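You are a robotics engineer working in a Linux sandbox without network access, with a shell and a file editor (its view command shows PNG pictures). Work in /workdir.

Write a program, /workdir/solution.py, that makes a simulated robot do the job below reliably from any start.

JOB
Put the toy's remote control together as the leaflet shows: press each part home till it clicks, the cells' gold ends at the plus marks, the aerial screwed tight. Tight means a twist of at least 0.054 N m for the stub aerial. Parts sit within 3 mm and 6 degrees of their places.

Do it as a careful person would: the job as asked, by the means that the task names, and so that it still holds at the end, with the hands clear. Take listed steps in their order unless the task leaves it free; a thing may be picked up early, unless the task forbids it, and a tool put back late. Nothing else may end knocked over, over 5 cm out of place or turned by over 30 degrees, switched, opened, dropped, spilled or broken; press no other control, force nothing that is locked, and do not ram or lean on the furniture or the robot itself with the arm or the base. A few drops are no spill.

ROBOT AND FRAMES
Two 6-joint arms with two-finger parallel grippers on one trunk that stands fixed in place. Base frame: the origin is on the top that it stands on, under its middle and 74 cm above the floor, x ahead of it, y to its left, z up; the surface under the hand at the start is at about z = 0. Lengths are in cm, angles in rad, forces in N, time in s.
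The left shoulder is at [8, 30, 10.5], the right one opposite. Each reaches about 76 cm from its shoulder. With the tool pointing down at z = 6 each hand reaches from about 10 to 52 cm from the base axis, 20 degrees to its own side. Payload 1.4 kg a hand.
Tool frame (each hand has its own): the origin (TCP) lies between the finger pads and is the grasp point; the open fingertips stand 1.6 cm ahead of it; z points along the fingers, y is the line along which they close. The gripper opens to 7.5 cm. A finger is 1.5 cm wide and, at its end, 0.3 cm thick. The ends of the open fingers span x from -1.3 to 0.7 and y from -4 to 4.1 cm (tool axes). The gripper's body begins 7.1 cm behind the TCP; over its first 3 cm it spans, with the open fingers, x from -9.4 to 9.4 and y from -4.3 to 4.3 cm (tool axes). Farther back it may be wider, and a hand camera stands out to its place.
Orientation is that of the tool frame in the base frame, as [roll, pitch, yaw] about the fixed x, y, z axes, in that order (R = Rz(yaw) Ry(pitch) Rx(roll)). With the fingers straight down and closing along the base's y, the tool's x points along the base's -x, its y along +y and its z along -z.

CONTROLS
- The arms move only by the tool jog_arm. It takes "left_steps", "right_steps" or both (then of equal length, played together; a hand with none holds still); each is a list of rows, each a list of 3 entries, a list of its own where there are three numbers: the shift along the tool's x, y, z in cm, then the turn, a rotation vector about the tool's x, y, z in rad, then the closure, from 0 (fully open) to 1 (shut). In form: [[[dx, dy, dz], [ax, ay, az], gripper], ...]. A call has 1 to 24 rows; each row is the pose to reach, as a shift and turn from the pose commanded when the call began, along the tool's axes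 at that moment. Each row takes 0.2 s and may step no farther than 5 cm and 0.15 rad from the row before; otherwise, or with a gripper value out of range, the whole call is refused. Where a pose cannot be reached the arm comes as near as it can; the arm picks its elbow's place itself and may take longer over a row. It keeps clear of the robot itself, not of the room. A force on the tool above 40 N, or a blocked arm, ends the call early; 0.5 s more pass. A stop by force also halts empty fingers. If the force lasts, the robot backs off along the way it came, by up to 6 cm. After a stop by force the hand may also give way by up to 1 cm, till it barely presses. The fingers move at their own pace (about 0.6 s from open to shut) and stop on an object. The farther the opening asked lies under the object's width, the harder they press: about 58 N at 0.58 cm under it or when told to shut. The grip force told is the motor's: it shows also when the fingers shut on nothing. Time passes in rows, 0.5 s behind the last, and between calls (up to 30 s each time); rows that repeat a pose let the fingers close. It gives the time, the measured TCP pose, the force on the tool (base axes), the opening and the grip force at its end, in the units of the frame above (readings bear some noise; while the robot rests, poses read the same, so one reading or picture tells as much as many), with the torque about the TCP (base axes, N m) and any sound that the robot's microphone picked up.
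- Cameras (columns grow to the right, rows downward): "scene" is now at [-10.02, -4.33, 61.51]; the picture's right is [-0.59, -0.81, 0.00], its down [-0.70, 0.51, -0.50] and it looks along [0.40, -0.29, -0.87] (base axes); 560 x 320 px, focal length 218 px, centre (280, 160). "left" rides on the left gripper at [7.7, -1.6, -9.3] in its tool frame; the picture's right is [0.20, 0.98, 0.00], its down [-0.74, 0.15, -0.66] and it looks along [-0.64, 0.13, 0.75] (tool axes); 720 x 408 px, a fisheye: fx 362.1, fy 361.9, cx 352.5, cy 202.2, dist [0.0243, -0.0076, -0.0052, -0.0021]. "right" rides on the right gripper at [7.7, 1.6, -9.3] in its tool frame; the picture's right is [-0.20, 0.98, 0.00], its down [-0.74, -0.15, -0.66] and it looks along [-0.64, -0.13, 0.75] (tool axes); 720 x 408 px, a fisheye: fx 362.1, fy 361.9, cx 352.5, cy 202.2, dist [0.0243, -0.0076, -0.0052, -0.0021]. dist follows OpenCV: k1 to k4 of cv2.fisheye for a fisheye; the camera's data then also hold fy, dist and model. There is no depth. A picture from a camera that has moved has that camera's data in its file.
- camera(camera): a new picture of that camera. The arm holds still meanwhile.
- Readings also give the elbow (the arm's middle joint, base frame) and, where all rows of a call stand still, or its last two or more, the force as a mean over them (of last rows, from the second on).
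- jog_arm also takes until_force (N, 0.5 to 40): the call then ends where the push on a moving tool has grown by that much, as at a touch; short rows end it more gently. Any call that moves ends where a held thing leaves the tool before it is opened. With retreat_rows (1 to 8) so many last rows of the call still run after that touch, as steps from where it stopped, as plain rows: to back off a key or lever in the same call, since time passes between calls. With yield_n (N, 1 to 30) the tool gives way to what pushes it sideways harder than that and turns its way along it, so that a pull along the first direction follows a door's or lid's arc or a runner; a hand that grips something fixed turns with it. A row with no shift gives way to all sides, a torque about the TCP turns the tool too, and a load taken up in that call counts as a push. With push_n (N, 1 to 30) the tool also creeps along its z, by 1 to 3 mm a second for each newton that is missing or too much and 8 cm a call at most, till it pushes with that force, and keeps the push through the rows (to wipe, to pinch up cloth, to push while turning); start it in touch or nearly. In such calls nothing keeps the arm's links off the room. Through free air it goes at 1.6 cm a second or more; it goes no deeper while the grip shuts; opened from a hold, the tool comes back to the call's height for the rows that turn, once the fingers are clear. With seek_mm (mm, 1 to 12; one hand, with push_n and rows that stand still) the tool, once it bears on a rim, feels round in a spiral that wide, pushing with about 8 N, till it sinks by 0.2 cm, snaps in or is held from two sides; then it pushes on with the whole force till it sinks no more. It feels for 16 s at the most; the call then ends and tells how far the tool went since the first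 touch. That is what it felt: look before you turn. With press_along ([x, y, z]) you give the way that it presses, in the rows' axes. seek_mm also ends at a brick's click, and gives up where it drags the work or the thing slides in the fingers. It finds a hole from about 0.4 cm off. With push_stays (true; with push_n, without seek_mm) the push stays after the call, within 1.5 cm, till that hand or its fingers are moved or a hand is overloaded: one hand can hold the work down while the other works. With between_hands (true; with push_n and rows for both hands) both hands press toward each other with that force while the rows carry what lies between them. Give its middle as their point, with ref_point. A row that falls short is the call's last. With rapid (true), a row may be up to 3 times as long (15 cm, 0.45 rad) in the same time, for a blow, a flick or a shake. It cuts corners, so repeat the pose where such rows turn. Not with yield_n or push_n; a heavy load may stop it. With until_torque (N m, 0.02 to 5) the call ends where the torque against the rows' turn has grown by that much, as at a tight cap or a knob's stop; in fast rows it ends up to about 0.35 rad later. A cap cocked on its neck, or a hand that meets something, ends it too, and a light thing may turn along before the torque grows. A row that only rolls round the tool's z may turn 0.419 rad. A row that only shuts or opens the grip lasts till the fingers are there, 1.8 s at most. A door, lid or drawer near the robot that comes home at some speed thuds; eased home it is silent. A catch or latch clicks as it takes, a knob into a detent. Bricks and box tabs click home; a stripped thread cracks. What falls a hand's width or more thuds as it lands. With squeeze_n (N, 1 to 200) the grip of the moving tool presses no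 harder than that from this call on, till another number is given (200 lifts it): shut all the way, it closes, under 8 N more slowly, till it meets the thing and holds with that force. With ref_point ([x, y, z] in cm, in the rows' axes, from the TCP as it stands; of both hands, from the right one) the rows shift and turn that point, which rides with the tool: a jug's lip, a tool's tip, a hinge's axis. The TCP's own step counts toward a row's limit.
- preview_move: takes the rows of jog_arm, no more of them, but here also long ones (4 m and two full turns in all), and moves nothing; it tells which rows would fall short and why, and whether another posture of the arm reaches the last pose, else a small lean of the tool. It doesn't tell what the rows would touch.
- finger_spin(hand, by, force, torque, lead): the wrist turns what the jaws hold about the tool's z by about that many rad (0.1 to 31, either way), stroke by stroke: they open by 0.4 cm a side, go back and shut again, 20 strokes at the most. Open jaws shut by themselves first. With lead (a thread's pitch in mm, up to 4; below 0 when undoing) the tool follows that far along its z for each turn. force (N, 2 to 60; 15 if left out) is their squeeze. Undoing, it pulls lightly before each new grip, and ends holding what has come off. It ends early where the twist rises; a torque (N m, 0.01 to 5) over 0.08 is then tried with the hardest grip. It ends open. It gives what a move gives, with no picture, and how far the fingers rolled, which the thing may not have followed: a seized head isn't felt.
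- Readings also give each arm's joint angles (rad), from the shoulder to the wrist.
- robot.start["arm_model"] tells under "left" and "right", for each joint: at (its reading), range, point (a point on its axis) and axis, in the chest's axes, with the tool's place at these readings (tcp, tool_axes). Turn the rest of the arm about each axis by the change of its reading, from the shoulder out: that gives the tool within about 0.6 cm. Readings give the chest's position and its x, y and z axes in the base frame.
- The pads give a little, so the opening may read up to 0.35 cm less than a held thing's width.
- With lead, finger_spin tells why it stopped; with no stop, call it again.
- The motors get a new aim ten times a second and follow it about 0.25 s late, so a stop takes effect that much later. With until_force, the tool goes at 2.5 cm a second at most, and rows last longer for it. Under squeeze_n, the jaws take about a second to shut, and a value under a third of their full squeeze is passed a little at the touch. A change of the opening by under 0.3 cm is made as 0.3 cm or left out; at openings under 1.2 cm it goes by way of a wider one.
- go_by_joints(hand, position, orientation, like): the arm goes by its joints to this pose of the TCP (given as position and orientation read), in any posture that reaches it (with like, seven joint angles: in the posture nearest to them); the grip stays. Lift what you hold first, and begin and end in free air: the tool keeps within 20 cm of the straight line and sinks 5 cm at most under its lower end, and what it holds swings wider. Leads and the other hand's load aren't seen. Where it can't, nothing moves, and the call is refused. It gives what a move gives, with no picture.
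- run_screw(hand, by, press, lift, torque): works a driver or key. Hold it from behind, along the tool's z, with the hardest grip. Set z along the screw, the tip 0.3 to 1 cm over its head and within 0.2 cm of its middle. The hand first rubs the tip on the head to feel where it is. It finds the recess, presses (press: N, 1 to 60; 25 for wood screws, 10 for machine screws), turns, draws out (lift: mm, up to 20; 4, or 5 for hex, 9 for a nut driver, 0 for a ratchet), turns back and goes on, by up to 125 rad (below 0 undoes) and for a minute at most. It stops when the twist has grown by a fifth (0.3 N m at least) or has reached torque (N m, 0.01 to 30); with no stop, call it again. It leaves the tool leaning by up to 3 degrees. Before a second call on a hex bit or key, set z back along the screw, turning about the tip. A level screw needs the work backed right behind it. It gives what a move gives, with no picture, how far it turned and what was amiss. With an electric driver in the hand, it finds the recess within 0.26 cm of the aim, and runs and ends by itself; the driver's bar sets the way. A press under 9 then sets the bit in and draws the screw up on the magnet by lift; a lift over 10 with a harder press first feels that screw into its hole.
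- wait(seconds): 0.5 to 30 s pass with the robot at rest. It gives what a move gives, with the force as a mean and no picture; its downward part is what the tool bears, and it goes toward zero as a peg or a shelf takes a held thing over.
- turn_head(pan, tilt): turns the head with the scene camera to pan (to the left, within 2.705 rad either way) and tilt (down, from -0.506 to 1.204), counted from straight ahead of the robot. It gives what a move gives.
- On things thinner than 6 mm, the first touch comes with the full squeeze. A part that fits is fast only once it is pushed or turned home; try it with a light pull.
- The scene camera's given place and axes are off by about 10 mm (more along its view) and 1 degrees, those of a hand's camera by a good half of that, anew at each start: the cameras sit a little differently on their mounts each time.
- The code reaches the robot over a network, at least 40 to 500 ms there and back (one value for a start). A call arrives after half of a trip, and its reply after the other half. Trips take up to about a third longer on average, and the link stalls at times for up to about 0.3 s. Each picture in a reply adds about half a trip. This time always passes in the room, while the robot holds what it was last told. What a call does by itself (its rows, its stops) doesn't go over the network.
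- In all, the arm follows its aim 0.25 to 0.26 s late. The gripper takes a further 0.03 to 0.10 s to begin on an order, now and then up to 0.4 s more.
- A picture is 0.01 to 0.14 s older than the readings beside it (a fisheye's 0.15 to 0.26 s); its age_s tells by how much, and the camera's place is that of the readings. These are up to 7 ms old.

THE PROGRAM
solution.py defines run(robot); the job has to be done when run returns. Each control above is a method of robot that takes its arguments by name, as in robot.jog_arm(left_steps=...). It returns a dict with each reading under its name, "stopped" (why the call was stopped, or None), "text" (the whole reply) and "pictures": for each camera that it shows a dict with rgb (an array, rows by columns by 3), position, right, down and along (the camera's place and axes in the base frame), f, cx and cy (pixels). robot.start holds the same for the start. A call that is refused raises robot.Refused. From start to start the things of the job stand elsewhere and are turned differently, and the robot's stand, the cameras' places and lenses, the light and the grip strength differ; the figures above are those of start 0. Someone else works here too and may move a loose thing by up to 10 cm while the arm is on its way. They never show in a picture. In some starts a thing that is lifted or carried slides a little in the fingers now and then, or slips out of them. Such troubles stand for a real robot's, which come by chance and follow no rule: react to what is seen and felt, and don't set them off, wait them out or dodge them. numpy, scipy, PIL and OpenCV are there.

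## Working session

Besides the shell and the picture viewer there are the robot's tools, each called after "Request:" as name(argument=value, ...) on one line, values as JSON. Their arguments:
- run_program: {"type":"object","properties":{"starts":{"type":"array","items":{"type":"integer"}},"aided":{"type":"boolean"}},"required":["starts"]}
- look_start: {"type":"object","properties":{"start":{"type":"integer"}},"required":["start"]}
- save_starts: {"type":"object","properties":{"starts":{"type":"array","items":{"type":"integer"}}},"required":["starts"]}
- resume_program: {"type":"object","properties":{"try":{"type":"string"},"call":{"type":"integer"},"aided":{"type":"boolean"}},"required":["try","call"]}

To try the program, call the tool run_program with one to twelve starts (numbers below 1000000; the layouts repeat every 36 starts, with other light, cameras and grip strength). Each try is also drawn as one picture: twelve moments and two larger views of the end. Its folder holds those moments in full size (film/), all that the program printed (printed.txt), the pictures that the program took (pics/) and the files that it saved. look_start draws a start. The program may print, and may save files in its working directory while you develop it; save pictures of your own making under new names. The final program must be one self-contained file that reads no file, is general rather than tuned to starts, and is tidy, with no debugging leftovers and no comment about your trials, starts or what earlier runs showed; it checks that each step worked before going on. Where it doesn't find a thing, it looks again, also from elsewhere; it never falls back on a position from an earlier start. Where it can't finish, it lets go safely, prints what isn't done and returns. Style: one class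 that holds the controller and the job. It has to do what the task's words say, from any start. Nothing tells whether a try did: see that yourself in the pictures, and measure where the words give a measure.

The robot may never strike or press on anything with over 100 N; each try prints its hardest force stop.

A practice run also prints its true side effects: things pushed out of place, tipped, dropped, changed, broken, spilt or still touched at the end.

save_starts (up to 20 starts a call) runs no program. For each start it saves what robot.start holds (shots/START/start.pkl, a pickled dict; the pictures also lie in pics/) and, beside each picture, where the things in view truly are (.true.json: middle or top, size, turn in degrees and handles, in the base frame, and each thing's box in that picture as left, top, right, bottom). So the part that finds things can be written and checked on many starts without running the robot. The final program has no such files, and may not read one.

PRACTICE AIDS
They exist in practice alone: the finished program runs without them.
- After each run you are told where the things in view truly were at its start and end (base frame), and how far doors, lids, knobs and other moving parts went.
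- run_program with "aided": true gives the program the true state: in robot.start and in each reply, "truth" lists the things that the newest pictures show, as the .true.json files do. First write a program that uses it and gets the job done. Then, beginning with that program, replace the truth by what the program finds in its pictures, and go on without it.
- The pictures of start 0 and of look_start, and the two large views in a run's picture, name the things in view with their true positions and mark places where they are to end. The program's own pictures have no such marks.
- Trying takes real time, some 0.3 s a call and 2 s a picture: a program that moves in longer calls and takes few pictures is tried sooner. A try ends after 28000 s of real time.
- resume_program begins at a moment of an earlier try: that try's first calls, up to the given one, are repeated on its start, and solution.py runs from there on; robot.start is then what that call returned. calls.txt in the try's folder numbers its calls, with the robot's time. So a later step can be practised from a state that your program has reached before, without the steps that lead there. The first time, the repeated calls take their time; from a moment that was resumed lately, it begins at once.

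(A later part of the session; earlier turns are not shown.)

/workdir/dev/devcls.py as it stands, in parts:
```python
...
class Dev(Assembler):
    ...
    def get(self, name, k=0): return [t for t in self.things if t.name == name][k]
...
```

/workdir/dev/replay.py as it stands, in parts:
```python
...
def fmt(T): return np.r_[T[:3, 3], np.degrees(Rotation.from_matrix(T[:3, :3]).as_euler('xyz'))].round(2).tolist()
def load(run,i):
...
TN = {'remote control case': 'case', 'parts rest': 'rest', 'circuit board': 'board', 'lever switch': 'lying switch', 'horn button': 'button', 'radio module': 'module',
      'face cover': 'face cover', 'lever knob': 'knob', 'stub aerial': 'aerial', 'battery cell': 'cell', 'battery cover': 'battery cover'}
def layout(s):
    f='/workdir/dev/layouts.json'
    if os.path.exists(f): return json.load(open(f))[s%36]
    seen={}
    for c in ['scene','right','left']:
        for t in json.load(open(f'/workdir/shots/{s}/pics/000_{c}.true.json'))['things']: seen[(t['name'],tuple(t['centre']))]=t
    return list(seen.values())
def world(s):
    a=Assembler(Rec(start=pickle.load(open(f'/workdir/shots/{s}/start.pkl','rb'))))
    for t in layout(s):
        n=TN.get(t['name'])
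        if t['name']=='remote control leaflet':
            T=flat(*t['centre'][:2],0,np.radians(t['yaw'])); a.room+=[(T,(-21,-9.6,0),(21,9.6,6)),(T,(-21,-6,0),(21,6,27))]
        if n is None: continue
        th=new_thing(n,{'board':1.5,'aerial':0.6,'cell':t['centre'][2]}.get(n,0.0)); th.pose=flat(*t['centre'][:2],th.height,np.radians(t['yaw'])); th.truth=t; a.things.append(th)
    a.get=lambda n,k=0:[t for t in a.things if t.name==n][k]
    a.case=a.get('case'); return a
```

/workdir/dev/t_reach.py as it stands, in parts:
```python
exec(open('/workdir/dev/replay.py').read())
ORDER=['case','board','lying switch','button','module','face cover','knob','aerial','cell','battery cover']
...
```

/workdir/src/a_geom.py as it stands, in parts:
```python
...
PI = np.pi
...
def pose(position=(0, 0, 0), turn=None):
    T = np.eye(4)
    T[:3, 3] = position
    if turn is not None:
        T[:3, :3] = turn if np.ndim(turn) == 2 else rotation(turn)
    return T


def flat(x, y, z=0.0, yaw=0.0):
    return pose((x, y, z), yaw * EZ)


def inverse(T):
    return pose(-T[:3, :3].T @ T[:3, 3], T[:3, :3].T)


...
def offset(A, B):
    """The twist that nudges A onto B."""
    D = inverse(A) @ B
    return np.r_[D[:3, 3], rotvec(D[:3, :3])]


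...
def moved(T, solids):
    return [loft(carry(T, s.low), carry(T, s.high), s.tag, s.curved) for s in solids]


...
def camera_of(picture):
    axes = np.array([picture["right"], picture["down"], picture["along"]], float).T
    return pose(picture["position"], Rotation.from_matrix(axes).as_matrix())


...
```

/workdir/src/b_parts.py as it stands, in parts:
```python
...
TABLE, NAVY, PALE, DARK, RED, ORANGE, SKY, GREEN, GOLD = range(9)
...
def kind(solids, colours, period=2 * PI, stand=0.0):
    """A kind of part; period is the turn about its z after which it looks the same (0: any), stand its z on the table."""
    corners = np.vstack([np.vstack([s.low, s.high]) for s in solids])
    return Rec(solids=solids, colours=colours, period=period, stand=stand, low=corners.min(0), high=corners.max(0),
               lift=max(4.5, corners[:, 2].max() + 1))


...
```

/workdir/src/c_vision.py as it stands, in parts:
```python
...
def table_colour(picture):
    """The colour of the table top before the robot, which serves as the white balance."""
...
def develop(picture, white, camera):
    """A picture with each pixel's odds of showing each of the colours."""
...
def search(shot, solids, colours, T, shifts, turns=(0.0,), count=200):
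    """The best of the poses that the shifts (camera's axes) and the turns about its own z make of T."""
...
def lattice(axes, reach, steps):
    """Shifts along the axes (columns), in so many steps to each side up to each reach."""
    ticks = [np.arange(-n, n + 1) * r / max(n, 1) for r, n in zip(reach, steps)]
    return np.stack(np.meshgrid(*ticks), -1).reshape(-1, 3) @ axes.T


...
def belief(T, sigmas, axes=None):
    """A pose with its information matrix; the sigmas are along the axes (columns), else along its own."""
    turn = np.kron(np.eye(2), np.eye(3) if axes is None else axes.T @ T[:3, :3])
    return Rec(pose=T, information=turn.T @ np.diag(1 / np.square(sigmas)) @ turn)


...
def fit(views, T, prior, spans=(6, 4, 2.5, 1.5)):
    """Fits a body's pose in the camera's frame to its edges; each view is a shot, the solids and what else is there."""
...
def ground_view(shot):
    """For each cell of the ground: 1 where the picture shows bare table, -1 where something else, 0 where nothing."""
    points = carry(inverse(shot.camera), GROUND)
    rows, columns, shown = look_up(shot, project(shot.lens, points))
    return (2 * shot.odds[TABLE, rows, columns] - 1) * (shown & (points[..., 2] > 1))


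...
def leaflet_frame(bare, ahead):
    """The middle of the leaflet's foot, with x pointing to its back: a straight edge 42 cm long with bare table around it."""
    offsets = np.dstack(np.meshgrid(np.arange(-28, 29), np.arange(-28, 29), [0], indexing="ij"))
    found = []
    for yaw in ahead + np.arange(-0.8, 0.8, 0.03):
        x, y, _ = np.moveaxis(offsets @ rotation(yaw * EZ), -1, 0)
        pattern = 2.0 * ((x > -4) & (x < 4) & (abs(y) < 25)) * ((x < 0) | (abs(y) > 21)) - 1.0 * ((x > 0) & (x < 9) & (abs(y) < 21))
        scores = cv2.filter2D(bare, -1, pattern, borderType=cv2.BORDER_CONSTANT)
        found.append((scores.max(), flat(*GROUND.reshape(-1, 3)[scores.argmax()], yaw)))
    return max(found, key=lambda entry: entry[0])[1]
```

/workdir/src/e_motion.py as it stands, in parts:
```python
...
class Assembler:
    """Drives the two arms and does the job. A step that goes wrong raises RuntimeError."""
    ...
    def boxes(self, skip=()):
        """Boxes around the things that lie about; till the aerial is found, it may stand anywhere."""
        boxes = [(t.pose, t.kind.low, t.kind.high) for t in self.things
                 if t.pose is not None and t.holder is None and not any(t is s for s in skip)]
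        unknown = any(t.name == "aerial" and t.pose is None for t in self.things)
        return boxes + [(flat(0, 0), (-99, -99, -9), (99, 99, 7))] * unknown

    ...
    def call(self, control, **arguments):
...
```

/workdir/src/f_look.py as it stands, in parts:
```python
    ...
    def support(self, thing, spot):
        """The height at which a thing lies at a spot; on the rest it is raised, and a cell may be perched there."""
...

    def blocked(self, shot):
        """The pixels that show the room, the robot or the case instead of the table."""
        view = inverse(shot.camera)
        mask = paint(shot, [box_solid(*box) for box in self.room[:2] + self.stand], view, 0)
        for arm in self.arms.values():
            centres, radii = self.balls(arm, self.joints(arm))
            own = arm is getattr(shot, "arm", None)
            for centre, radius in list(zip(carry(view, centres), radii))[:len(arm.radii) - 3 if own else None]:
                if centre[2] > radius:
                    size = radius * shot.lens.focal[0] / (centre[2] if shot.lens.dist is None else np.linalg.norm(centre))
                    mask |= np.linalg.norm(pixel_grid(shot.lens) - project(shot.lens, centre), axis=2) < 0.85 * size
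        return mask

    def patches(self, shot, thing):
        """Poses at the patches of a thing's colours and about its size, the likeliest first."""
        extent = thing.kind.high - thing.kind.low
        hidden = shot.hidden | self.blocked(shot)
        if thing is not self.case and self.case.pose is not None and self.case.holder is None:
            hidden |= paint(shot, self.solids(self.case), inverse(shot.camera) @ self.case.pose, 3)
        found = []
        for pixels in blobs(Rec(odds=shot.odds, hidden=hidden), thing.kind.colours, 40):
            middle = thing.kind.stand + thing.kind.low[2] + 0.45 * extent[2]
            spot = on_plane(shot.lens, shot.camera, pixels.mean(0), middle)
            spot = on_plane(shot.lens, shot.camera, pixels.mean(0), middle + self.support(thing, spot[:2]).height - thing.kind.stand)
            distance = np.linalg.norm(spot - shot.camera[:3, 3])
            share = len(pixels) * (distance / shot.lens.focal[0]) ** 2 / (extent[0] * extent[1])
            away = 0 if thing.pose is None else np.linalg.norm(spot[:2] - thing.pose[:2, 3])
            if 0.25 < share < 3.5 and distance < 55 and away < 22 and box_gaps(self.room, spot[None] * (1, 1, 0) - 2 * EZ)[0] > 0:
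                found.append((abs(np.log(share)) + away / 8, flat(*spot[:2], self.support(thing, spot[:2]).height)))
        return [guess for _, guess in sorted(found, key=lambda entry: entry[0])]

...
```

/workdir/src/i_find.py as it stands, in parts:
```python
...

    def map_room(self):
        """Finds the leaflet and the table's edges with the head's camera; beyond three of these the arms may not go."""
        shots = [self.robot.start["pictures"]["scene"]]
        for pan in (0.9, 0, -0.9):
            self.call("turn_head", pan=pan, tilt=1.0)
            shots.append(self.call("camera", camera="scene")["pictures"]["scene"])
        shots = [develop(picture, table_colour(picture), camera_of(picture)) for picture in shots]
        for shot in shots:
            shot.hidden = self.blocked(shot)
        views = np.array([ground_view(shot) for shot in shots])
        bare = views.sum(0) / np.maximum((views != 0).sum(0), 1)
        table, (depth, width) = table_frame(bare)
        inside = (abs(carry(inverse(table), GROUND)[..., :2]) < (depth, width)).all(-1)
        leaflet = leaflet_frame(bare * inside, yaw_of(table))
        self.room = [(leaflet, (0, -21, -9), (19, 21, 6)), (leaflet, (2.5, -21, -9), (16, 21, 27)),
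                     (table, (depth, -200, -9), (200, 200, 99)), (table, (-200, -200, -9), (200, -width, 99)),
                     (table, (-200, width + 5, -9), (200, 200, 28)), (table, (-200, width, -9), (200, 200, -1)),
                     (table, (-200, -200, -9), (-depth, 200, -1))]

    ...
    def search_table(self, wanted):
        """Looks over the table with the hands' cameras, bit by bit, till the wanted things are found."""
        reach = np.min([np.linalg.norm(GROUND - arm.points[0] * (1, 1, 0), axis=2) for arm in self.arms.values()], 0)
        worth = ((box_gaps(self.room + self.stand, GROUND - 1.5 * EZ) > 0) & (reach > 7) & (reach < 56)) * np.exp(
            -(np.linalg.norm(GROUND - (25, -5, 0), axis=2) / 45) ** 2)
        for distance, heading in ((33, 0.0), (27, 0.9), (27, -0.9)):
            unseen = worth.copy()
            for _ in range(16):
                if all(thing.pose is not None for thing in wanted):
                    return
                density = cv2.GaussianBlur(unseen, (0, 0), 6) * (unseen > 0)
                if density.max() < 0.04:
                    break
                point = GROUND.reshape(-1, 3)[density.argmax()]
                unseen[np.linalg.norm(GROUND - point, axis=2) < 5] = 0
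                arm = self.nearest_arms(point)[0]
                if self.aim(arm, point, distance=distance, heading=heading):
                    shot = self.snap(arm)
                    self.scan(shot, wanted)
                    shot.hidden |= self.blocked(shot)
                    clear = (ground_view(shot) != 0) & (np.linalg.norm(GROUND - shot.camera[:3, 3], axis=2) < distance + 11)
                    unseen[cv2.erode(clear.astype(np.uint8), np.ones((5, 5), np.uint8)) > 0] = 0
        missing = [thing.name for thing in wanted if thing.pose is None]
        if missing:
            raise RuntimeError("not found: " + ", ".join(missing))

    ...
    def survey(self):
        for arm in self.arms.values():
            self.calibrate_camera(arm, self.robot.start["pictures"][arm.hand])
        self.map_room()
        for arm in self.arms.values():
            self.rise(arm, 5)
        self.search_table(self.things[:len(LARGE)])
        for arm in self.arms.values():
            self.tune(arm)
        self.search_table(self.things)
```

```bash
cd /workdir && python - <<'E'
def cut(p,a,b,new):
    s=open(p).read(); i=s.index(a); j=s.index(b,i) if b else len(s); open(p,'w').write(s[:i]+new+s[j:])
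p='src/i_find.py'
cut(p,'    def map_room','        bare = views','''    def photograph_room(self):
        shots = []
        for pan in (0, 0.8, -0.8):
            self.call("turn_head", pan=pan, tilt=1.05)
            picture = self.call("camera", camera="scene")["pictures"]["scene"]
            shots.append(develop(picture, table_colour(picture), camera_of(picture)))
            shots[-1].hidden = self.blocked(shots[-1], [])
        return shots

    def calibrate_head(self, shots):
        """Corrects the place of the head's camera by the things that the hands have found."""
        middle = flat(25, 0)
        solids = sum([moved(inverse(middle) @ t.pose, t.kind.solids) for t in self.things], [])
        given = inverse(shots[0].camera) @ middle
        _, guess = search(shots[0], solids, [NAVY, ORANGE, PALE], given, lattice(np.eye(3), (4, 4, 0), (8, 8, 0)), count=3000)
        fitted = fit([(shots[0], solids, [])], guess, belief(given, [2, 2, 1.5, 0.02, 0.02, 0.02]), (5, 4, 3, 2, 1.5)).pose
        for shot in shots:
            shot.camera = shot.camera @ given @ inverse(fitted)

    def map_room(self, shots):
        """Finds the leaflet and the table's edges; there are walls at two of these and a neighbour's table at the third."""
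        views = np.array([ground_view(shot) for shot in shots])
''')
s=open(p).read()
s=s.replace('''        self.map_room()
''','''        shots = self.photograph_room()
        self.map_room(shots)
''').replace('''        self.search_table(self.things)
''','''        self.search_table(self.things)
        self.calibrate_head(shots)
        self.map_room(shots)
''').replace('shot.hidden |= self.blocked(shot)','shot.hidden |= self.blocked(shot, self.room[:2])')
open(p,'w').write(s)
p='src/f_look.py'; s=open(p).read()
s=s.replace('''    def blocked(self, shot):
        """The pixels that show the room, the robot or the case instead of the table."""''','''    def blocked(self, shot, boxes):
        """The pixels that show the robot or one of the boxes."""''').replace('for box in self.room[:2] + self.stand]','for box in boxes + self.stand]').replace('self.blocked(shot)','self.blocked(shot, self.room[:2])')
open(p,'w').write(s)
p='dev/replay.py'; s=open(p).read()
i=s.index('def world')
s=s[:i]+'''def world(s):
    st=pickle.load(open(f'/workdir/shots/{s}/start.pkl','rb')); a=Assembler(Rec(start=st)); a.call=lambda *x,**k:dict(pictures=st['pictures']); a.trace=lambda *x:None
    for arm in a.arms.values(): arm.caution=0
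    for t in sorted(layout(s),key=lambda t:'rest' not in t['name']):
        th=[k for k in a.things if k.name==TN.get(t['name']) and k.pose is None]
        if th: th=th[0]; th.pose=flat(*t['centre'][:2],t['centre'][2] if th.name=='cell' else a.support(th,t['centre'][:2]).height,np.radians(t['yaw'])); th.truth=t; th.seen=True
    a.things=[t for t in a.things if t.pose is not None]
    a.shots=a.photograph_room()[:1]; a.calibrate_head(a.shots); a.map_room(a.shots)
    a.get=lambda n,k=0:[t for t in a.things if t.name==n][k]
    return a
'''
open(p,'w').write(s)
E
cat > /tmp/t.py <<'E'
exec(open('/workdir/dev/replay.py').read())
ims=[]
for s in range(36):
    t0=time.time(); a=world(s); L=[t for t in layout(s) if 'control leaflet' in t['name']][0]
    Tt=flat(*L['centre'][:2],0,np.radians(L['yaw'])+PI/2)@pose((-9.65,0,0)); o=offset(Tt,a.room[0][0]); T,lo,hi=a.room[2]
    print(s,len(a.things),'leaf err',o[:2].round(1),np.degrees(o[5]).round(1),'table',fmt(T)[:2],fmt(T)[5],2*round(lo[0],1),2*round(-a.room[3][2][1],1),round(time.time()-t0,1))
E
python /tmp/t.py
```

```text
0 13 leaf err [-0.4 -0.4] -0.4 table [31.67, -13.47] -5.44 77.6 122.6 1.2
1 14 leaf err [-0.1 -0.5] 0.0 table [34.25, -6.75] 45.0 81.0 119.8 1.3
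2 14 leaf err [0.1 1.4] 0.1 table [29.0, 3.0] 0.0 81.0 119.0 1.8
3 12 leaf err [-0.4 -0.1] -0.4 table [34.0, -2.5] 0.0 81.0 120.0 1.3
4 13 leaf err [-0.4 -1.3] 2.2 table [30.22, -14.09] -10.92 75.2 126.4 1.3
5 14 leaf err [-0.3 -0.3] -1.4 table [34.0, -12.5] 0.0 81.0 118.0 1.3
6 12 leaf err [-0.6  1. ] -2.9 table [34.0, -12.5] 0.0 81.0 118.0 1.6
7 14 leaf err [-0.3 -0.4] -0.4 table [33.5, -2.5] 0.0 80.0 118.0 1.3
8 13 leaf err [-0.6  1.4] -1.9 table [34.0, 7.5] 0.0 81.0 118.0 1.3
9 13 leaf err [-0.3 -0.5] -1.4 table [33.5, 17.5] 0.0 80.0 118.0 1.3
10 14 leaf err [ 0.4 -1.2] -1.4 table [34.0, 7.5] 0.0 81.0 118.0 1.3
11 13 leaf err [0.1 1.6] -1.9 table [34.0, -2.5] 0.0 81.0 120.0 1.3
12 13 leaf err [-0.2 -0.5] -1.4 table [29.5, -8.0] 0.0 82.0 119.0 1.3
13 14 leaf err [-0.1 -1.1] 0.6 table [34.0, 17.5] 0.0 81.0 118.0 1.3
14 14 leaf err [-0.1  1.7] -2.9 table [34.0, 3.0] 0.0 81.0 119.0 1.3
15 13 leaf err [0.1 1.4] -0.9 table [29.0, -8.0] 0.0 81.0 119.0 1.3
16 13 leaf err [-0.4  0.1] -2.4 table [34.0, -2.5] 0.0 81.0 118.0 1.3
17 13 leaf err [-0.3 -1. ] -0.4 table [29.0, 2.5] 0.0 81.0 118.0 1.3
18 14 leaf err [-0.8  1.2] -2.9 table [34.0, -12.5] 0.0 81.0 118.0 1.2
19 13 leaf err [-0.7  0.1] -0.1 table [34.0, 2.5] 0.0 81.0 118.0 1.3
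20 13 leaf err [-0.4  1. ] -3.3 table [34.0, -7.5] 0.0 81.0 118.0 1.3
21 14 leaf err [-0.1  1. ] -2.4 table [34.0, -2.5] 0.0 81.0 120.0 1.3
22 13 leaf err [-0.1  1.3] -1.1 table [34.0, -12.5] 0.0 81.0 118.0 1.3
23 12 leaf err [-1.   1.8] -3.9 table [34.0, -13.0] 0.0 81.0 119.0 1.3
24 13 leaf err [-0.4  0.7] -3.4 table [34.0, -26.0] 0.0 81.0 113.0 1.3
25 14 leaf err [-0.3  0.1] -0.4 table [34.0, 2.5] 0.0 81.0 120.0 1.3
26 13 leaf err [-0.4  0.9] -2.1 table [34.0, -23.0] 0.0 81.0 119.0 1.2
27 13 leaf err [-0.5  1.4] -2.9 table [28.5, -7.5] 0.0 80.0 118.0 1.3
28 14 leaf err [-0.5  0.5] -2.1 table [38.25, -11.25] 45.0 80.2 106.4 1.3
29 12 leaf err [-0.4  0.1] 1.9 table [34.0, 8.0] 0.0 81.0 119.0 1.3
30 12 leaf err [-0.4 -0.1] -3.4 table [34.0, -12.5] 0.0 81.0 118.0 1.3
31 13 leaf err [-0.3  1.1] -3.9 table [33.5, -22.5] 0.0 80.0 118.0 1.3
32 13 leaf err [ 0.4 -0.1] -2.4 table [33.5, -12.5] 0.0 80.0 118.0 1.3
33 12 leaf err [-0.4  0.8] -0.9 table [34.0, -2.5] 0.0 81.0 120.0 1.3
34 14 leaf err [-0.3 -0.2] 2.9 table [28.5, 7.5] 0.0 80.0 118.0 1.3
35 14 leaf err [ 0.3 -0.1] 0.7 table [31.74, 9.56] 14.04 71.0 128.8 1.3
```

```bash
cd /workdir && python - <<'E'
p='src/c_vision.py'; s=open(p).read()
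a=s.index('        pattern = '); b=s.index('        scores = cv2.filter2D')
s=s[:a]+'''        inside = np.clip(np.minimum(x, 21 - abs(y)), -1, 1)
        pattern = -inside * (abs(x) < 4) * (abs(y) < 25) - 0.2 * (x >= 4) * (x < 12) * (abs(y) < 18)
'''+s[b:]
s=s.replace('np.arange(-0.8, 0.8, 0.03)','np.arange(-0.8, 0.8, 0.02)')
open(p,'w').write(s)
E
python /tmp/t.py | cut -d't' -f1 | awk '{printf "%s | ", $0} NR%3==0{print ""}'
```

```text
0 13 leaf err [-0.4 -1.4] 1.3  | 1 14 leaf err [-0.1 -0.5] -0.6  | 2 14 leaf err [0.1 0.4] -0.4  | 
3 12 leaf err [-0.4 -0.1] 0.1  | 4 13 leaf err [-0.5 -0.3] -0.0  | 5 14 leaf err [-0.2  0.7] -0.9  | 
6 12 leaf err [0.4 0. ] -1.1  | 7 14 leaf err [-0.2  0.6] 0.1  | 8 13 leaf err [0.4 0.4] -0.1  | 
9 13 leaf err [-0.2  0.5] -0.9  | 10 14 leaf err [ 0.4 -0.2] -0.9  | 11 13 leaf err [ 0.2 -0.4] 1.0  | 
12 13 leaf err [-0.1  0.5] 0.3  | 13 14 leaf err [-0.1 -0.1] 0.0  | 14 14 leaf err [-0.1  0.7] -1.1  | 
15 13 leaf err [ 0.2 -0.6] 2.0  | 16 13 leaf err [-0.4  0.1] -0.7  | 17 13 leaf err [ 0.7 -0. ] -2.1  | 
18 14 leaf err [0.2 0.2] -1.1  | 19 13 leaf err [0.3 0.1] -0.1  | 20 13 leaf err [-0.4 -0. ] -0.4  | 
21 14 leaf err [-0.1  1. ] -0.7  | 22 13 leaf err [-0.1  1.3] -0.5  | 23 12 leaf err [-0.   0.8] -1.0  | 
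24 13 leaf err [-0.3  2.7] -0.6  | 25 14 leaf err [-0.3  0.1] 0.1  | 26 13 leaf err [-0.4  0.9] -2.1  | 
27 13 leaf err [-0.5  0.4] -1.1  | 28 14 leaf err [ 0.2 -0.3] 0.1  | 29 12 leaf err [-0.3 -0.9] 0.7  | 
30 12 leaf err [-0.3  0.9] -1.7  | 31 13 leaf err [-0.4  0.1] -2.1  | 32 13 leaf err [ 0.4 -0.1] -0.7  | 
33 12 leaf err [-0.3 -0.2] 0.9  | 34 14 leaf err [-0.3 -0.2] 0.6  | 35 14 leaf err [ 0.3 -0.1] 0.7  | 
```

```bash
cd /workdir && ls && wc -l src/*.py dev/*.py && cat mk.sh && cat src/a_geom.py src/b_parts.py
```

```text
dev
mk.sh
pics
runs
shots
solution.py
src
start0
   216 src/a_geom.py
   185 src/b_parts.py
   235 src/c_vision.py
   174 src/d_arm.py
   217 src/e_motion.py
   221 src/f_look.py
    98 src/g_plan.py
   286 src/h_handle.py
   116 src/i_find.py
   207 src/j_job.py
    35 dev/an1.py
   105 dev/base.py
    31 dev/col0.py
    24 dev/data1.py
   100 dev/devcls.py
    34 dev/fing0.py
    51 dev/fing1.py
    84 dev/fit0.py
    29 dev/fkerr.py
    54 dev/kin.py
    24 dev/lay.py
     7 dev/leaf.py
    29 dev/lib.py
    95 dev/m_all.py
    24 dev/m_case.py
     6 dev/m_case2.py
    14 dev/m_ref.py
    92 dev/mock.py
    14 dev/mont.py
    10 dev/pick.py
    16 dev/plot.py
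    18 dev/r_aer.py
    15 dev/r_cell.py
    29 dev/refit.py
    38 dev/replay.py
    15 dev/show.py
    24 dev/sweep.py
    16 dev/t_fing.py
    12 dev/t_ik.py
    13 dev/t_reach.py
    11 dev/top.py
    28 dev/x1.py
    17 dev/x10.py
    16 dev/x11.py
    42 dev/x2.py
    23 dev/x3.py
    26 dev/x4.py
    29 dev/x5.py
    22 dev/x6.py
    61 dev/x7.py
    39 dev/x8.py
    22 dev/x8lib.py
    50 dev/x9.py
    32 dev/xlib.py
  3431 total
#!/bin/sh
cd /workdir; cat src/[a-y]_*.py dev/devcls.py "$1" > solution.py; shift
[ -n "$1" ] && python -c "import base64,zlib,sys;print('\nSTATE =',[base64.b64encode(zlib.compress(open(f,'rb').read())) for f in sys.argv[1:]])" "$@" >> solution.py
python -c "import ast;ast.parse(open('solution.py').read())"
"""Assembles the toy's remote control with two arms and their cameras.

Lengths are in cm and angles in rad. Poses are 4 x 4 matrices. Every part has a
solid model whose edges are fitted to the hand cameras' pictures; the part in the
fingers is steered to its seat by what one picture shows of both.
"""
from types import SimpleNamespace as Rec

import cv2
import numpy as np
from scipy.ndimage import distance_transform_edt
from scipy.sparse.csgraph import dijkstra
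from scipy.spatial import ConvexHull
from scipy.spatial.transform import Rotation

PI = np.pi
EX, EY, EZ = np.eye(3)
DOWN = np.diag([-1.0, 1.0, -1.0])


# ---------------------------------------------------------------- rigid motions

def unit(v):
    v = np.asarray(v, float)
    return v / (np.linalg.norm(v, axis=-1, keepdims=True) + 1e-12)


def wrap(angle, period=2 * PI):
    return (angle + period / 2) % period - period / 2


def rotation(vector):
    return cv2.Rodrigues(np.asarray(vector, float))[0]


def rotvec(matrix):
    return Rotation.from_matrix(matrix).as_rotvec()


def pose(position=(0, 0, 0), turn=None):
    T = np.eye(4)
    T[:3, 3] = position
    if turn is not None:
        T[:3, :3] = turn if np.ndim(turn) == 2 else rotation(turn)
    return T


def flat(x, y, z=0.0, yaw=0.0):
    return pose((x, y, z), yaw * EZ)


def inverse(T):
    return pose(-T[:3, :3].T @ T[:3, 3], T[:3, :3].T)


def carry(T, points):
    return np.asarray(points, float) @ T[:3, :3].T + T[:3, 3]


def nudge(T, twist):
    """T shifted and turned along its own axes."""
    return T @ pose(twist[:3], twist[3:])


def offset(A, B):
    """The twist that nudges A onto B."""
    D = inverse(A) @ B
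    return np.r_[D[:3, 3], rotvec(D[:3, :3])]


def yaw_of(T):
    return np.arctan2(T[1, 0], T[0, 0])


def shifted(T, shift):
    return pose(shift) @ T


def outline(T, half):
    """The corners of a rectangle about T, seen from above."""
    corners = np.array([[1, 1, 0], [-1, 1, 0], [-1, -1, 0], [1, -1, 0]]) * [half[0], half[1], 0]
    return carry(T, corners)[:, :2]


# ---------------------------------------------------------------- solid models

def loft(low, high, tag, curved=False):
    """The convex solid between two polygons that have as many corners."""
    low, high = np.asarray(low, float), np.asarray(high, float)
    corners = np.vstack([low, high])
    centre = corners.mean(0)
    low_next, high_next = np.roll(low, -1, 0), np.roll(high, -1, 0)
    caps = [np.cross(ring, np.roll(ring, -1, 0)).sum(0) for ring in (low, high)]
    normals = unit(np.vstack([np.cross(high_next - low, high - low_next)] + caps))
    anchors = np.vstack([(low + high + low_next + high_next) / 4, low.mean(0), high.mean(0)])
    normals *= np.sign(((anchors - centre) * normals).sum(1))[:, None]
    return Rec(low=low, high=high, low_next=low_next, high_next=high_next, tag=tag, curved=curved,
               normals=normals, reach=(normals * anchors).sum(1), centre=centre,
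               radius=np.linalg.norm(corners - centre, axis=1).max())


def prism(polygon, z0, z1, tag):
    return loft([(x, y, z0) for x, y in polygon], [(x, y, z1) for x, y in polygon], tag)


def block(x, y, length, width, z0, z1, tag):
    return prism(outline(flat(x, y), (length / 2, width / 2)), z0, z1, tag)


def rod(x, y, radius, z0, z1, tag, top=None):
    count = 32 if radius > 0.4 else 14
    angles = np.arange(count) * 2 * PI / count
    ring = np.c_[np.cos(angles), np.sin(angles), np.zeros(count)] * (1 + (PI / count) ** 2 / 3)
    return loft(ring * radius + (x, y, z0), ring * (top or radius) + (x, y, z1), tag, True)


def moved(T, solids):
    return [loft(carry(T, s.low), carry(T, s.high), s.tag, s.curved) for s in solids]


def cast(scene, rays):
    """Depth, surface tag, normal and body number at the first hit of each camera ray."""
    depth = np.full(len(rays), np.inf)
    tags = np.full(len(rays), TABLE)
    normals = np.zeros((len(rays), 3))
    bodies = np.full(len(rays), -1)
    for number, (solids, T) in enumerate(scene):
        eye = inverse(T)[:3, 3]
        local = rays @ T[:3, :3]
        for s in solids:
            towards = s.centre - eye
            near = np.flatnonzero(local @ towards > np.sqrt(max(towards @ towards - s.radius ** 2, 0)))
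            if not len(near):
                continue
            slope = local[near] @ s.normals.T
            t = (s.reach - s.normals @ eye) / np.where(slope == 0, 1e-12, slope)
            entering = np.where(slope < 0, t, -np.inf)
            t_in = entering.max(1)
            hit = (t_in < np.where(slope >= 0, t, np.inf).min(1)) & (t_in > 0) & (t_in < depth[near] - 1e-4)
            near = near[hit]
            depth[near], tags[near], bodies[near] = t_in[hit], s.tag, number
            normals[near] = s.normals[entering[hit].argmax(1)] @ T[:3, :3].T
    return depth, tags, normals, bodies


def edge_points(solids, eye, spacing):
    """Points, with their directions, on the edges of the solids that face the eye."""
    starts, ends = [], []
    for s in solids:
        front = s.normals @ eye > s.reach
        side, before = front[:-2], np.roll(front[:-2], 1)
        upright = side ^ before if s.curved else side | before
        for a, b, keep in ((s.low, s.low_next, side | front[-2]), (s.high, s.high_next, side | front[-1]),
                           (s.low, s.high, upright)):
            starts.append(a[keep])
            ends.append(b[keep])
    starts, spans = np.vstack(starts), np.vstack(ends) - np.vstack(starts)
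    lengths = np.linalg.norm(spans, axis=1)
    total = np.r_[0, np.cumsum(lengths)]
    along = np.arange(spacing / 2, total[-1], spacing)
    edge = np.searchsorted(total, along, side="right") - 1
    share = (along - total[edge]) / lengths[edge]
    return starts[edge] + share[:, None] * spans[edge], unit(spans[edge])


# ---------------------------------------------------------------- cameras

def project(lens, points):
    """Pixels of points given in the camera's frame."""
    radius = np.hypot(points[..., 0], points[..., 1]) + 1e-12
    if lens.dist is None:
        scale = 1 / np.maximum(points[..., 2], 1e-3)
    else:
        angle = np.arctan2(radius, points[..., 2])
        scale = angle * np.polyval(np.r_[lens.dist[::-1], 1], np.minimum(angle, 1.25) ** 2) / radius
    return points[..., :2] * scale[..., None] * lens.focal + lens.centre


def rays_of(lens, pixels):
    xy = (np.asarray(pixels, float) - lens.centre) / lens.focal
    if lens.dist is None:
        return unit(np.concatenate([xy, np.ones_like(xy[..., :1])], -1))
    radius = np.linalg.norm(xy, axis=-1, keepdims=True)
    angle = radius
    for _ in range(6):
        angle = radius / np.polyval(np.r_[lens.dist[::-1], 1], np.minimum(angle, 1.25) ** 2)
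    return np.concatenate([unit(xy) * np.sin(angle), np.cos(angle)], -1)


def on_plane(lens, camera, pixels, height=0.0):
    """Where the rays through the pixels meet a level plane."""
    rays = rays_of(lens, pixels) @ camera[:3, :3].T
    return camera[:3, 3] + rays * ((height - camera[2, 3]) / np.minimum(rays[..., 2:], -1e-3))


def in_frame(lens, pixels, margin=2):
    return ((pixels >= margin) & (pixels <= lens.size - 1 - margin)).all(-1)


def lens_of(picture):
    dist = np.array(picture["dist"], float) if picture.get("dist") is not None else None
    return Rec(focal=np.array([picture["f"], picture.get("fy") or picture["f"]], float), dist=dist,
               centre=np.array([picture["cx"], picture["cy"]], float), size=np.array(picture["rgb"].shape[1::-1]))


def camera_of(picture):
    axes = np.array([picture["right"], picture["down"], picture["along"]], float).T
    return pose(picture["position"], Rotation.from_matrix(axes).as_matrix())


def sample(image, pixels):
    pixels = np.asarray(pixels, np.float32)
    grid = pixels.reshape(-1, pixels.shape[-2], 2)
    found = cv2.remap(image, grid, None, cv2.INTER_LINEAR, borderMode=cv2.BORDER_REPLICATE)
    return found.reshape(pixels.shape[:-1] + image.shape[2:])



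# ---------------------------------------------------------------- the parts

TABLE, NAVY, PALE, DARK, RED, ORANGE, SKY, GREEN, GOLD = range(9)

# Each colour against the table's: brightness, red over green, blue over green (as logs), spread of the hue.
TONES = [(TABLE, 0.05, 0.0, 0.0, 0.05), (TABLE, -0.3, 0.0, 0.0, 0.05), (TABLE, -0.65, -0.03, -0.02, 0.05),
         (NAVY, -0.6, 0.1, 0.54, 0.1), (NAVY, -1.0, -0.02, 0.48, 0.11), (NAVY, -1.55, -0.03, 0.62, 0.15),
         (PALE, 0.4, 0.33, 0.12, 0.07), (PALE, 0.0, 0.29, 0.1, 0.07), (PALE, -0.3, 0.26, 0.08, 0.06),
         (DARK, -0.85, 0.3, 0.13, 0.08), (DARK, -1.3, 0.17, 0.07, 0.1), (DARK, -1.9, 0.3, 0.0, 0.16),
         (RED, -0.55, 1.45, 0.0, 0.2), (RED, -0.9, 1.2, 0.02, 0.18),
         (ORANGE, -0.2, 0.96, -0.59, 0.15), (ORANGE, -0.8, 0.79, -0.46, 0.15), (ORANGE, -1.3, 0.8, -0.4, 0.15),
         (SKY, -0.13, -0.45, 0.49, 0.14), (SKY, -0.7, -0.6, 0.42, 0.14),
         (GREEN, -0.62, -0.6, -0.33, 0.1), (GREEN, -1.1, -0.62, -0.32, 0.1),
         (GREEN, -0.62, -0.27, -0.17, 0.07), (GREEN, -1.0, -0.33, -0.2, 0.07),
         (GOLD, -0.25, 0.47, -0.9, 0.2), (GOLD, -0.7, 0.25, -0.8, 0.2), (GOLD, 0.2, 0.45, -0.5, 0.12)]

BOARD_ROW, CELL_ROW, STUD = 1.15, -1.905, 6.86
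RIM, CELL_RADIUS, REST_TOP = 1.15, 0.69, 0.6
TIP, TIP_X = 1.6, 0.16
LYING = pose((0, 1.35, 1.0), PI / 2 * EX)


def disc(x, y, radius, z, tag=DARK):
    return rod(x, y, radius, z, z + 0.005, tag)


def case_solids():
    solids = [block(0, 0, 14.9, 6.1, 0, 0.25, NAVY), block(0, -0.74, 14, 0.24, 0, RIM, NAVY),
              rod(0, BOARD_ROW, 0.29, 0.25, 1.17, NAVY), rod(STUD, BOARD_ROW, 0.19, RIM, 3.38, PALE),
              rod(-STUD, BOARD_ROW, 0.2, RIM, 1.62, NAVY)]
    for side in (1, -1):
        solids += [block(side * 6.865, 0, 1.27, 6.2, 0, RIM, NAVY), block(0, side * 2.982, 12.46, 0.236, 0, RIM, NAVY),
                   rod(side * 5.62, BOARD_ROW, 0.4, 0.25, 1.17, NAVY), rod(side * 5.62, BOARD_ROW, 0.18, 1.17, 1.7, NAVY),
                   rod(side * STUD, CELL_ROW, 0.2, RIM, 1.62, NAVY),
                   block(side * 2.81, CELL_ROW, 3.04, 1.24, 0.25, 0.26, PALE)]
        for x in (1.0, 4.62):
            solids.append(block(side * x, CELL_ROW, 0.42, 2.0, 0.25, 0.63, NAVY))
            solids += [block(side * x, CELL_ROW + y, 0.42, 0.25, 0.25, RIM, NAVY) for y in (0.875, -0.875)]
    for x in (-5.61, 0, 5.61):
        tab = block(x, CELL_ROW, 0.54, 1.0, 0.25, 1.58, NAVY)
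        solids += [tab, loft(tab.high, block(x, CELL_ROW, 0.08, 1.0, 0, 1.74, PALE).high, PALE)]
    return solids


def board_solids():
    """The sides of the can and of the pins mirror the board, so only their tops show pale."""
    solids = [block(0, 0, 12.2, 2.9, 0, 0.16, GREEN), block(1.9, 0, 1.62, 1.79, 0.16, 1.07, GREEN),
              block(1.9, 0, 1.62, 1.79, 1.07, 1.08, PALE), rod(0, 0, 0.2, 0.16, 0.63, DARK)]
    for side in (1, -1):
        pins = [(-1.9, side * 0.7)] + [(side * 4.1 + x, y) for x in (0.5, -0.5) for y in (0.5, -0.5)]
        solids += [disc(side * 5.6, 0, 0.19, 0.16)] + [disc(x, y, 0.125, 0.7, PALE) for x, y in pins]
    return solids


def switch_solids():
    return [block(0, 0, 2, 2, 0, 0.9, PALE), rod(0, 0, 0.51, 0.9, 1.21, DARK, 0.23), rod(0, 0, 0.2, 1.21, 2.66, PALE)]


def face_solids():
    solids = [block(0, 0, 15, 3.8, 0, 1.44, ORANGE), disc(6.83, 0, 0.27, 1.44)]
    solids += [disc(x, 0, 0.62, 1.44) for x in (-4.1, 0, 4.1)]
    for side in (1, -1):
        arrow = side * np.array([(1.51, 0), (1.02, 0.26), (1.02, -0.26)])
        solids += [prism(arrow + (4.1, 0), 1.44, 1.445, DARK), prism(arrow[:, ::-1] - (4.1, 0), 1.44, 1.445, DARK)]
    return solids


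def aerial_solids():
    return [rod(0, 0, 0.666, 0, 1.34, DARK), rod(0, 0, 0.666, 1.34, 1.89, DARK, 0.35), rod(0, 0, 0.317, 1.89, 6.48, DARK, 0.228),
            rod(0, 0, 0.224, 6.48, 6.58, RED, 0.324), rod(0, 0, 0.324, 6.58, 6.95, RED), rod(0, 0, 0.324, 6.95, 7.2, RED, 0.18)]


def cell_solids():
    return moved(pose(turn=PI / 2 * EY), [rod(0, 0, 0.68, -2.5, 0.86, GREEN), rod(0, 0, 0.695, 0.86, 2.5, GOLD)])


def finger_solids(opening):
    """Both fingers in the tool's frame; each ring is z, the far x, the inner y and the outer y."""
    rings = [(1.44, -0.4, -0.02, 0.275), (-1.21, -2.87, 0.08, 0.74), (-6.16, -6.7, 0.39, 2.8)]
    solids = []
    for side in (1, -1):
        loops = [[(x, side * (opening / 2 + y), z) for x, y in ((0.72, inner), (0.72, outer), (far, outer), (far, inner))]
                 for z, far, inner, outer in rings]
        solids += [loft(a, b, DARK) for a, b in zip(loops, loops[1:])]
    return solids


def kind(solids, colours, period=2 * PI, stand=0.0):
    """A kind of part; period is the turn about its z after which it looks the same (0: any), stand its z on the table."""
    corners = np.vstack([np.vstack([s.low, s.high]) for s in solids])
    return Rec(solids=solids, colours=colours, period=period, stand=stand, low=corners.min(0), high=corners.max(0),
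               lift=max(4.5, corners[:, 2].max() + 1))


KINDS = {
    "case": kind(case_solids(), [NAVY, ORANGE]),
    "rest": kind([block(0, 0, 16, 12.4, REST_TOP - 0.02, REST_TOP, PALE)], [PALE], PI),
    "board": kind(board_solids(), [GREEN]),
    "switch": kind(switch_solids(), [PALE], PI / 2),
    "lying switch": kind(moved(LYING, switch_solids()), [PALE]),
    "button": kind([rod(0, 0, 0.815, 0, 0.54, RED), rod(0, 0, 0.58, 0.54, 1.58, RED),
                    rod(0, 0, 0.58, 1.58, 1.8, RED, 0.46)], [RED], 0),
    "module": kind([block(0, 0, 1.3, 2.6, 0, 0.87, SKY)], [SKY], PI),
    "face cover": kind(face_solids(), [ORANGE]),
    "knob": kind([rod(0, 0, 0.75, 0, 0.97, DARK), rod(0, 0, 0.75, 0.97, 1.17, DARK, 0.61)], [DARK], 0),
    "aerial": kind(aerial_solids(), [DARK], 0),
    "cell": kind(cell_solids(), [GREEN, GOLD], stand=CELL_RADIUS),
    "battery cover": kind([block(0, 0, 15, 2.35, 0, 1.19, NAVY)], [NAVY], PI),
}
KINDS["case"].high[2] = 1.75
LARGE = ["case", "rest", "face cover", "battery cover"]
SMALL = ["board", "aerial", "module", "button"] + 2 * ["cell", "lying switch", "knob"]


def new_thing(name):
    """A thing with its pose in the base frame, in_tool while a hand holds it and seated once it is put in the case.

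    It is fast when it is known to sit home. Sightings of one group show it lying at one and the same spot.
    """
    return Rec(name=name, kind=KINDS[name], pose=None, seen=False, group=None, holder=None, in_tool=None, anchor=None,
               place=None, seated=None, fast=False)


def grasp(x, tip, yaw, pitch=0.0):
    """The tool in a part's frame, with its fingertips at that x and height; at yaw 0 it closes along the part's y."""
    turn = rotation(yaw * EZ) @ rotation(pitch * EY) @ DOWN
    return pose((x, 0, tip + 0.45 * abs(np.sin(pitch))), turn) @ pose((-0.05, 0, -TIP))


def grasps(width, spots, tip, yaws=(0, PI), pitches=(0, -0.2, 0.2, -0.4, 0.4, -0.6), ground=0.0, spare=1.6):
    """Ways to hold a part; spots are x and cost, ground is the height of what lies under the open fingertips."""
    return [Rec(tool=grasp(x, tip, yaw, pitch), width=width, cost=cost + 3 * abs(pitch), ground=ground, spare=spare, feels=True)
            for x, cost in spots for yaw in yaws for pitch in pitches]


def slanted(hold, slant, opening):
    """A hold leant sideways, so that one fingertip stands that much higher than the other."""
    tips = pose(carry(hold.tool, (0.05, 0, TIP)))
    lift = max(0, hold.ground + 0.05 + 0.6 * abs(slant) - tips[2, 3])
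    return shifted(tips @ pose(turn=slant / opening * np.cross(EZ, hold.tool[:3, 1])) @ inverse(tips) @ hold.tool, lift * EZ)


ROUND = np.arange(12) * PI / 6
GRASPS = {
    "case": grasps(6.2, [(0, 0), (2.5, 0.5), (-2.5, 0.5)], 0.3),
    "board": grasps(1.79, [(1.9, 0)], 0.4, ground=0.16, spare=0.75),
    "switch": grasps(2.0, [(0, 0)], 0.28, ROUND[::3]),
    "lying switch": [Rec(tool=flat(0, 0.85, 0, -PI / 2) @ grasp(0, 0.4, yaw, lean * np.cos(yaw)), width=2.0,
                         cost=abs(lean - 0.6) / 2, ground=0.0, spare=1.6, feels=False)
                     for yaw in (0, PI) for lean in (0.6, 0.5, 0.4, 0.2, 0, -0.2, -0.4, -0.6)],
    "button": grasps(1.16, [(0, 0)], 0.9, ROUND),
    "module": grasps(2.6, [(0, 0)], 0.28),
    "face cover": grasps(3.8, [(0, 0)], 0.7),
    "knob": grasps(1.5, [(0, 0)], 0.3, ROUND),
    "aerial": grasps(1.36, [(0, 0)], 0.5, ROUND, (0,)),
    "cell": grasps(1.38, [(0, 0)], -0.2, ground=-CELL_RADIUS),
    "battery cover": grasps(2.35, [(-3, 0)], 0.8, (0,)) + grasps(2.35, [(3, 0)], 0.8, (PI,)),
}


PUSHES = (8, 12, 17, 22, 27, 31)
GRIP, THREAD, TIGHT = 55, 8 * PI, 0.054


def place(name, x, y, z, rim, entered, spot=None, pushes=PUSHES, free=False, tilt=0.0):
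    """A part's place in the case.

    Beside its pins it comes to rest rim above it; below entered it is on them. It takes the pushes while it is held,
    and shut fingertips press it at spot. Unless it is free, the fingers close across the case, leaning by tilt.
    """
    return Rec(name=name, pose=flat(x, y, z), rim=rim, entered=entered, pushes=pushes, free=free, tilt=tilt,
               spot=None if spot is None else np.add((x, y, z), spot))


PLACES = [place("board", 0, BOARD_ROW, 1.2, 0.57, 0.35, (1.9, 0, 1.4)),
          *[place("switch", x, BOARD_ROW, 1.36, 0.54, 0.33, (0, 0, 2.9)) for x in (4.1, -4.1)],
          place("button", 0, BOARD_ROW, 1.36, 0.5, 0.25, pushes=(8,)),
          place("module", -1.9, BOARD_ROW, 1.36, 0.54, 0.33, (0, 0, 1.2)),
          place("face cover", 0, 1.18, 1.2, 2.2, 0.35, (-1.7, 0, 1.8)),
          *[place("knob", x, BOARD_ROW, 3.26, 0.8, 0.45, (0, 0, 1.5), free=True) for x in (4.1, -4.1)],
          place("aerial", STUD, BOARD_ROW, 3.0, 0.4, 0.2, pushes=(8,), free=True),
          *[place("cell", x, CELL_ROW, 1.36, 1.0, 0.78, (0, 0, 1.25), pushes=(), tilt=0.15) for x in (2.81, -2.81)],
          place("battery cover", 0, -1.92, 1.2, 0.85, None, (0, 0, 1.7), pushes=())]
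```

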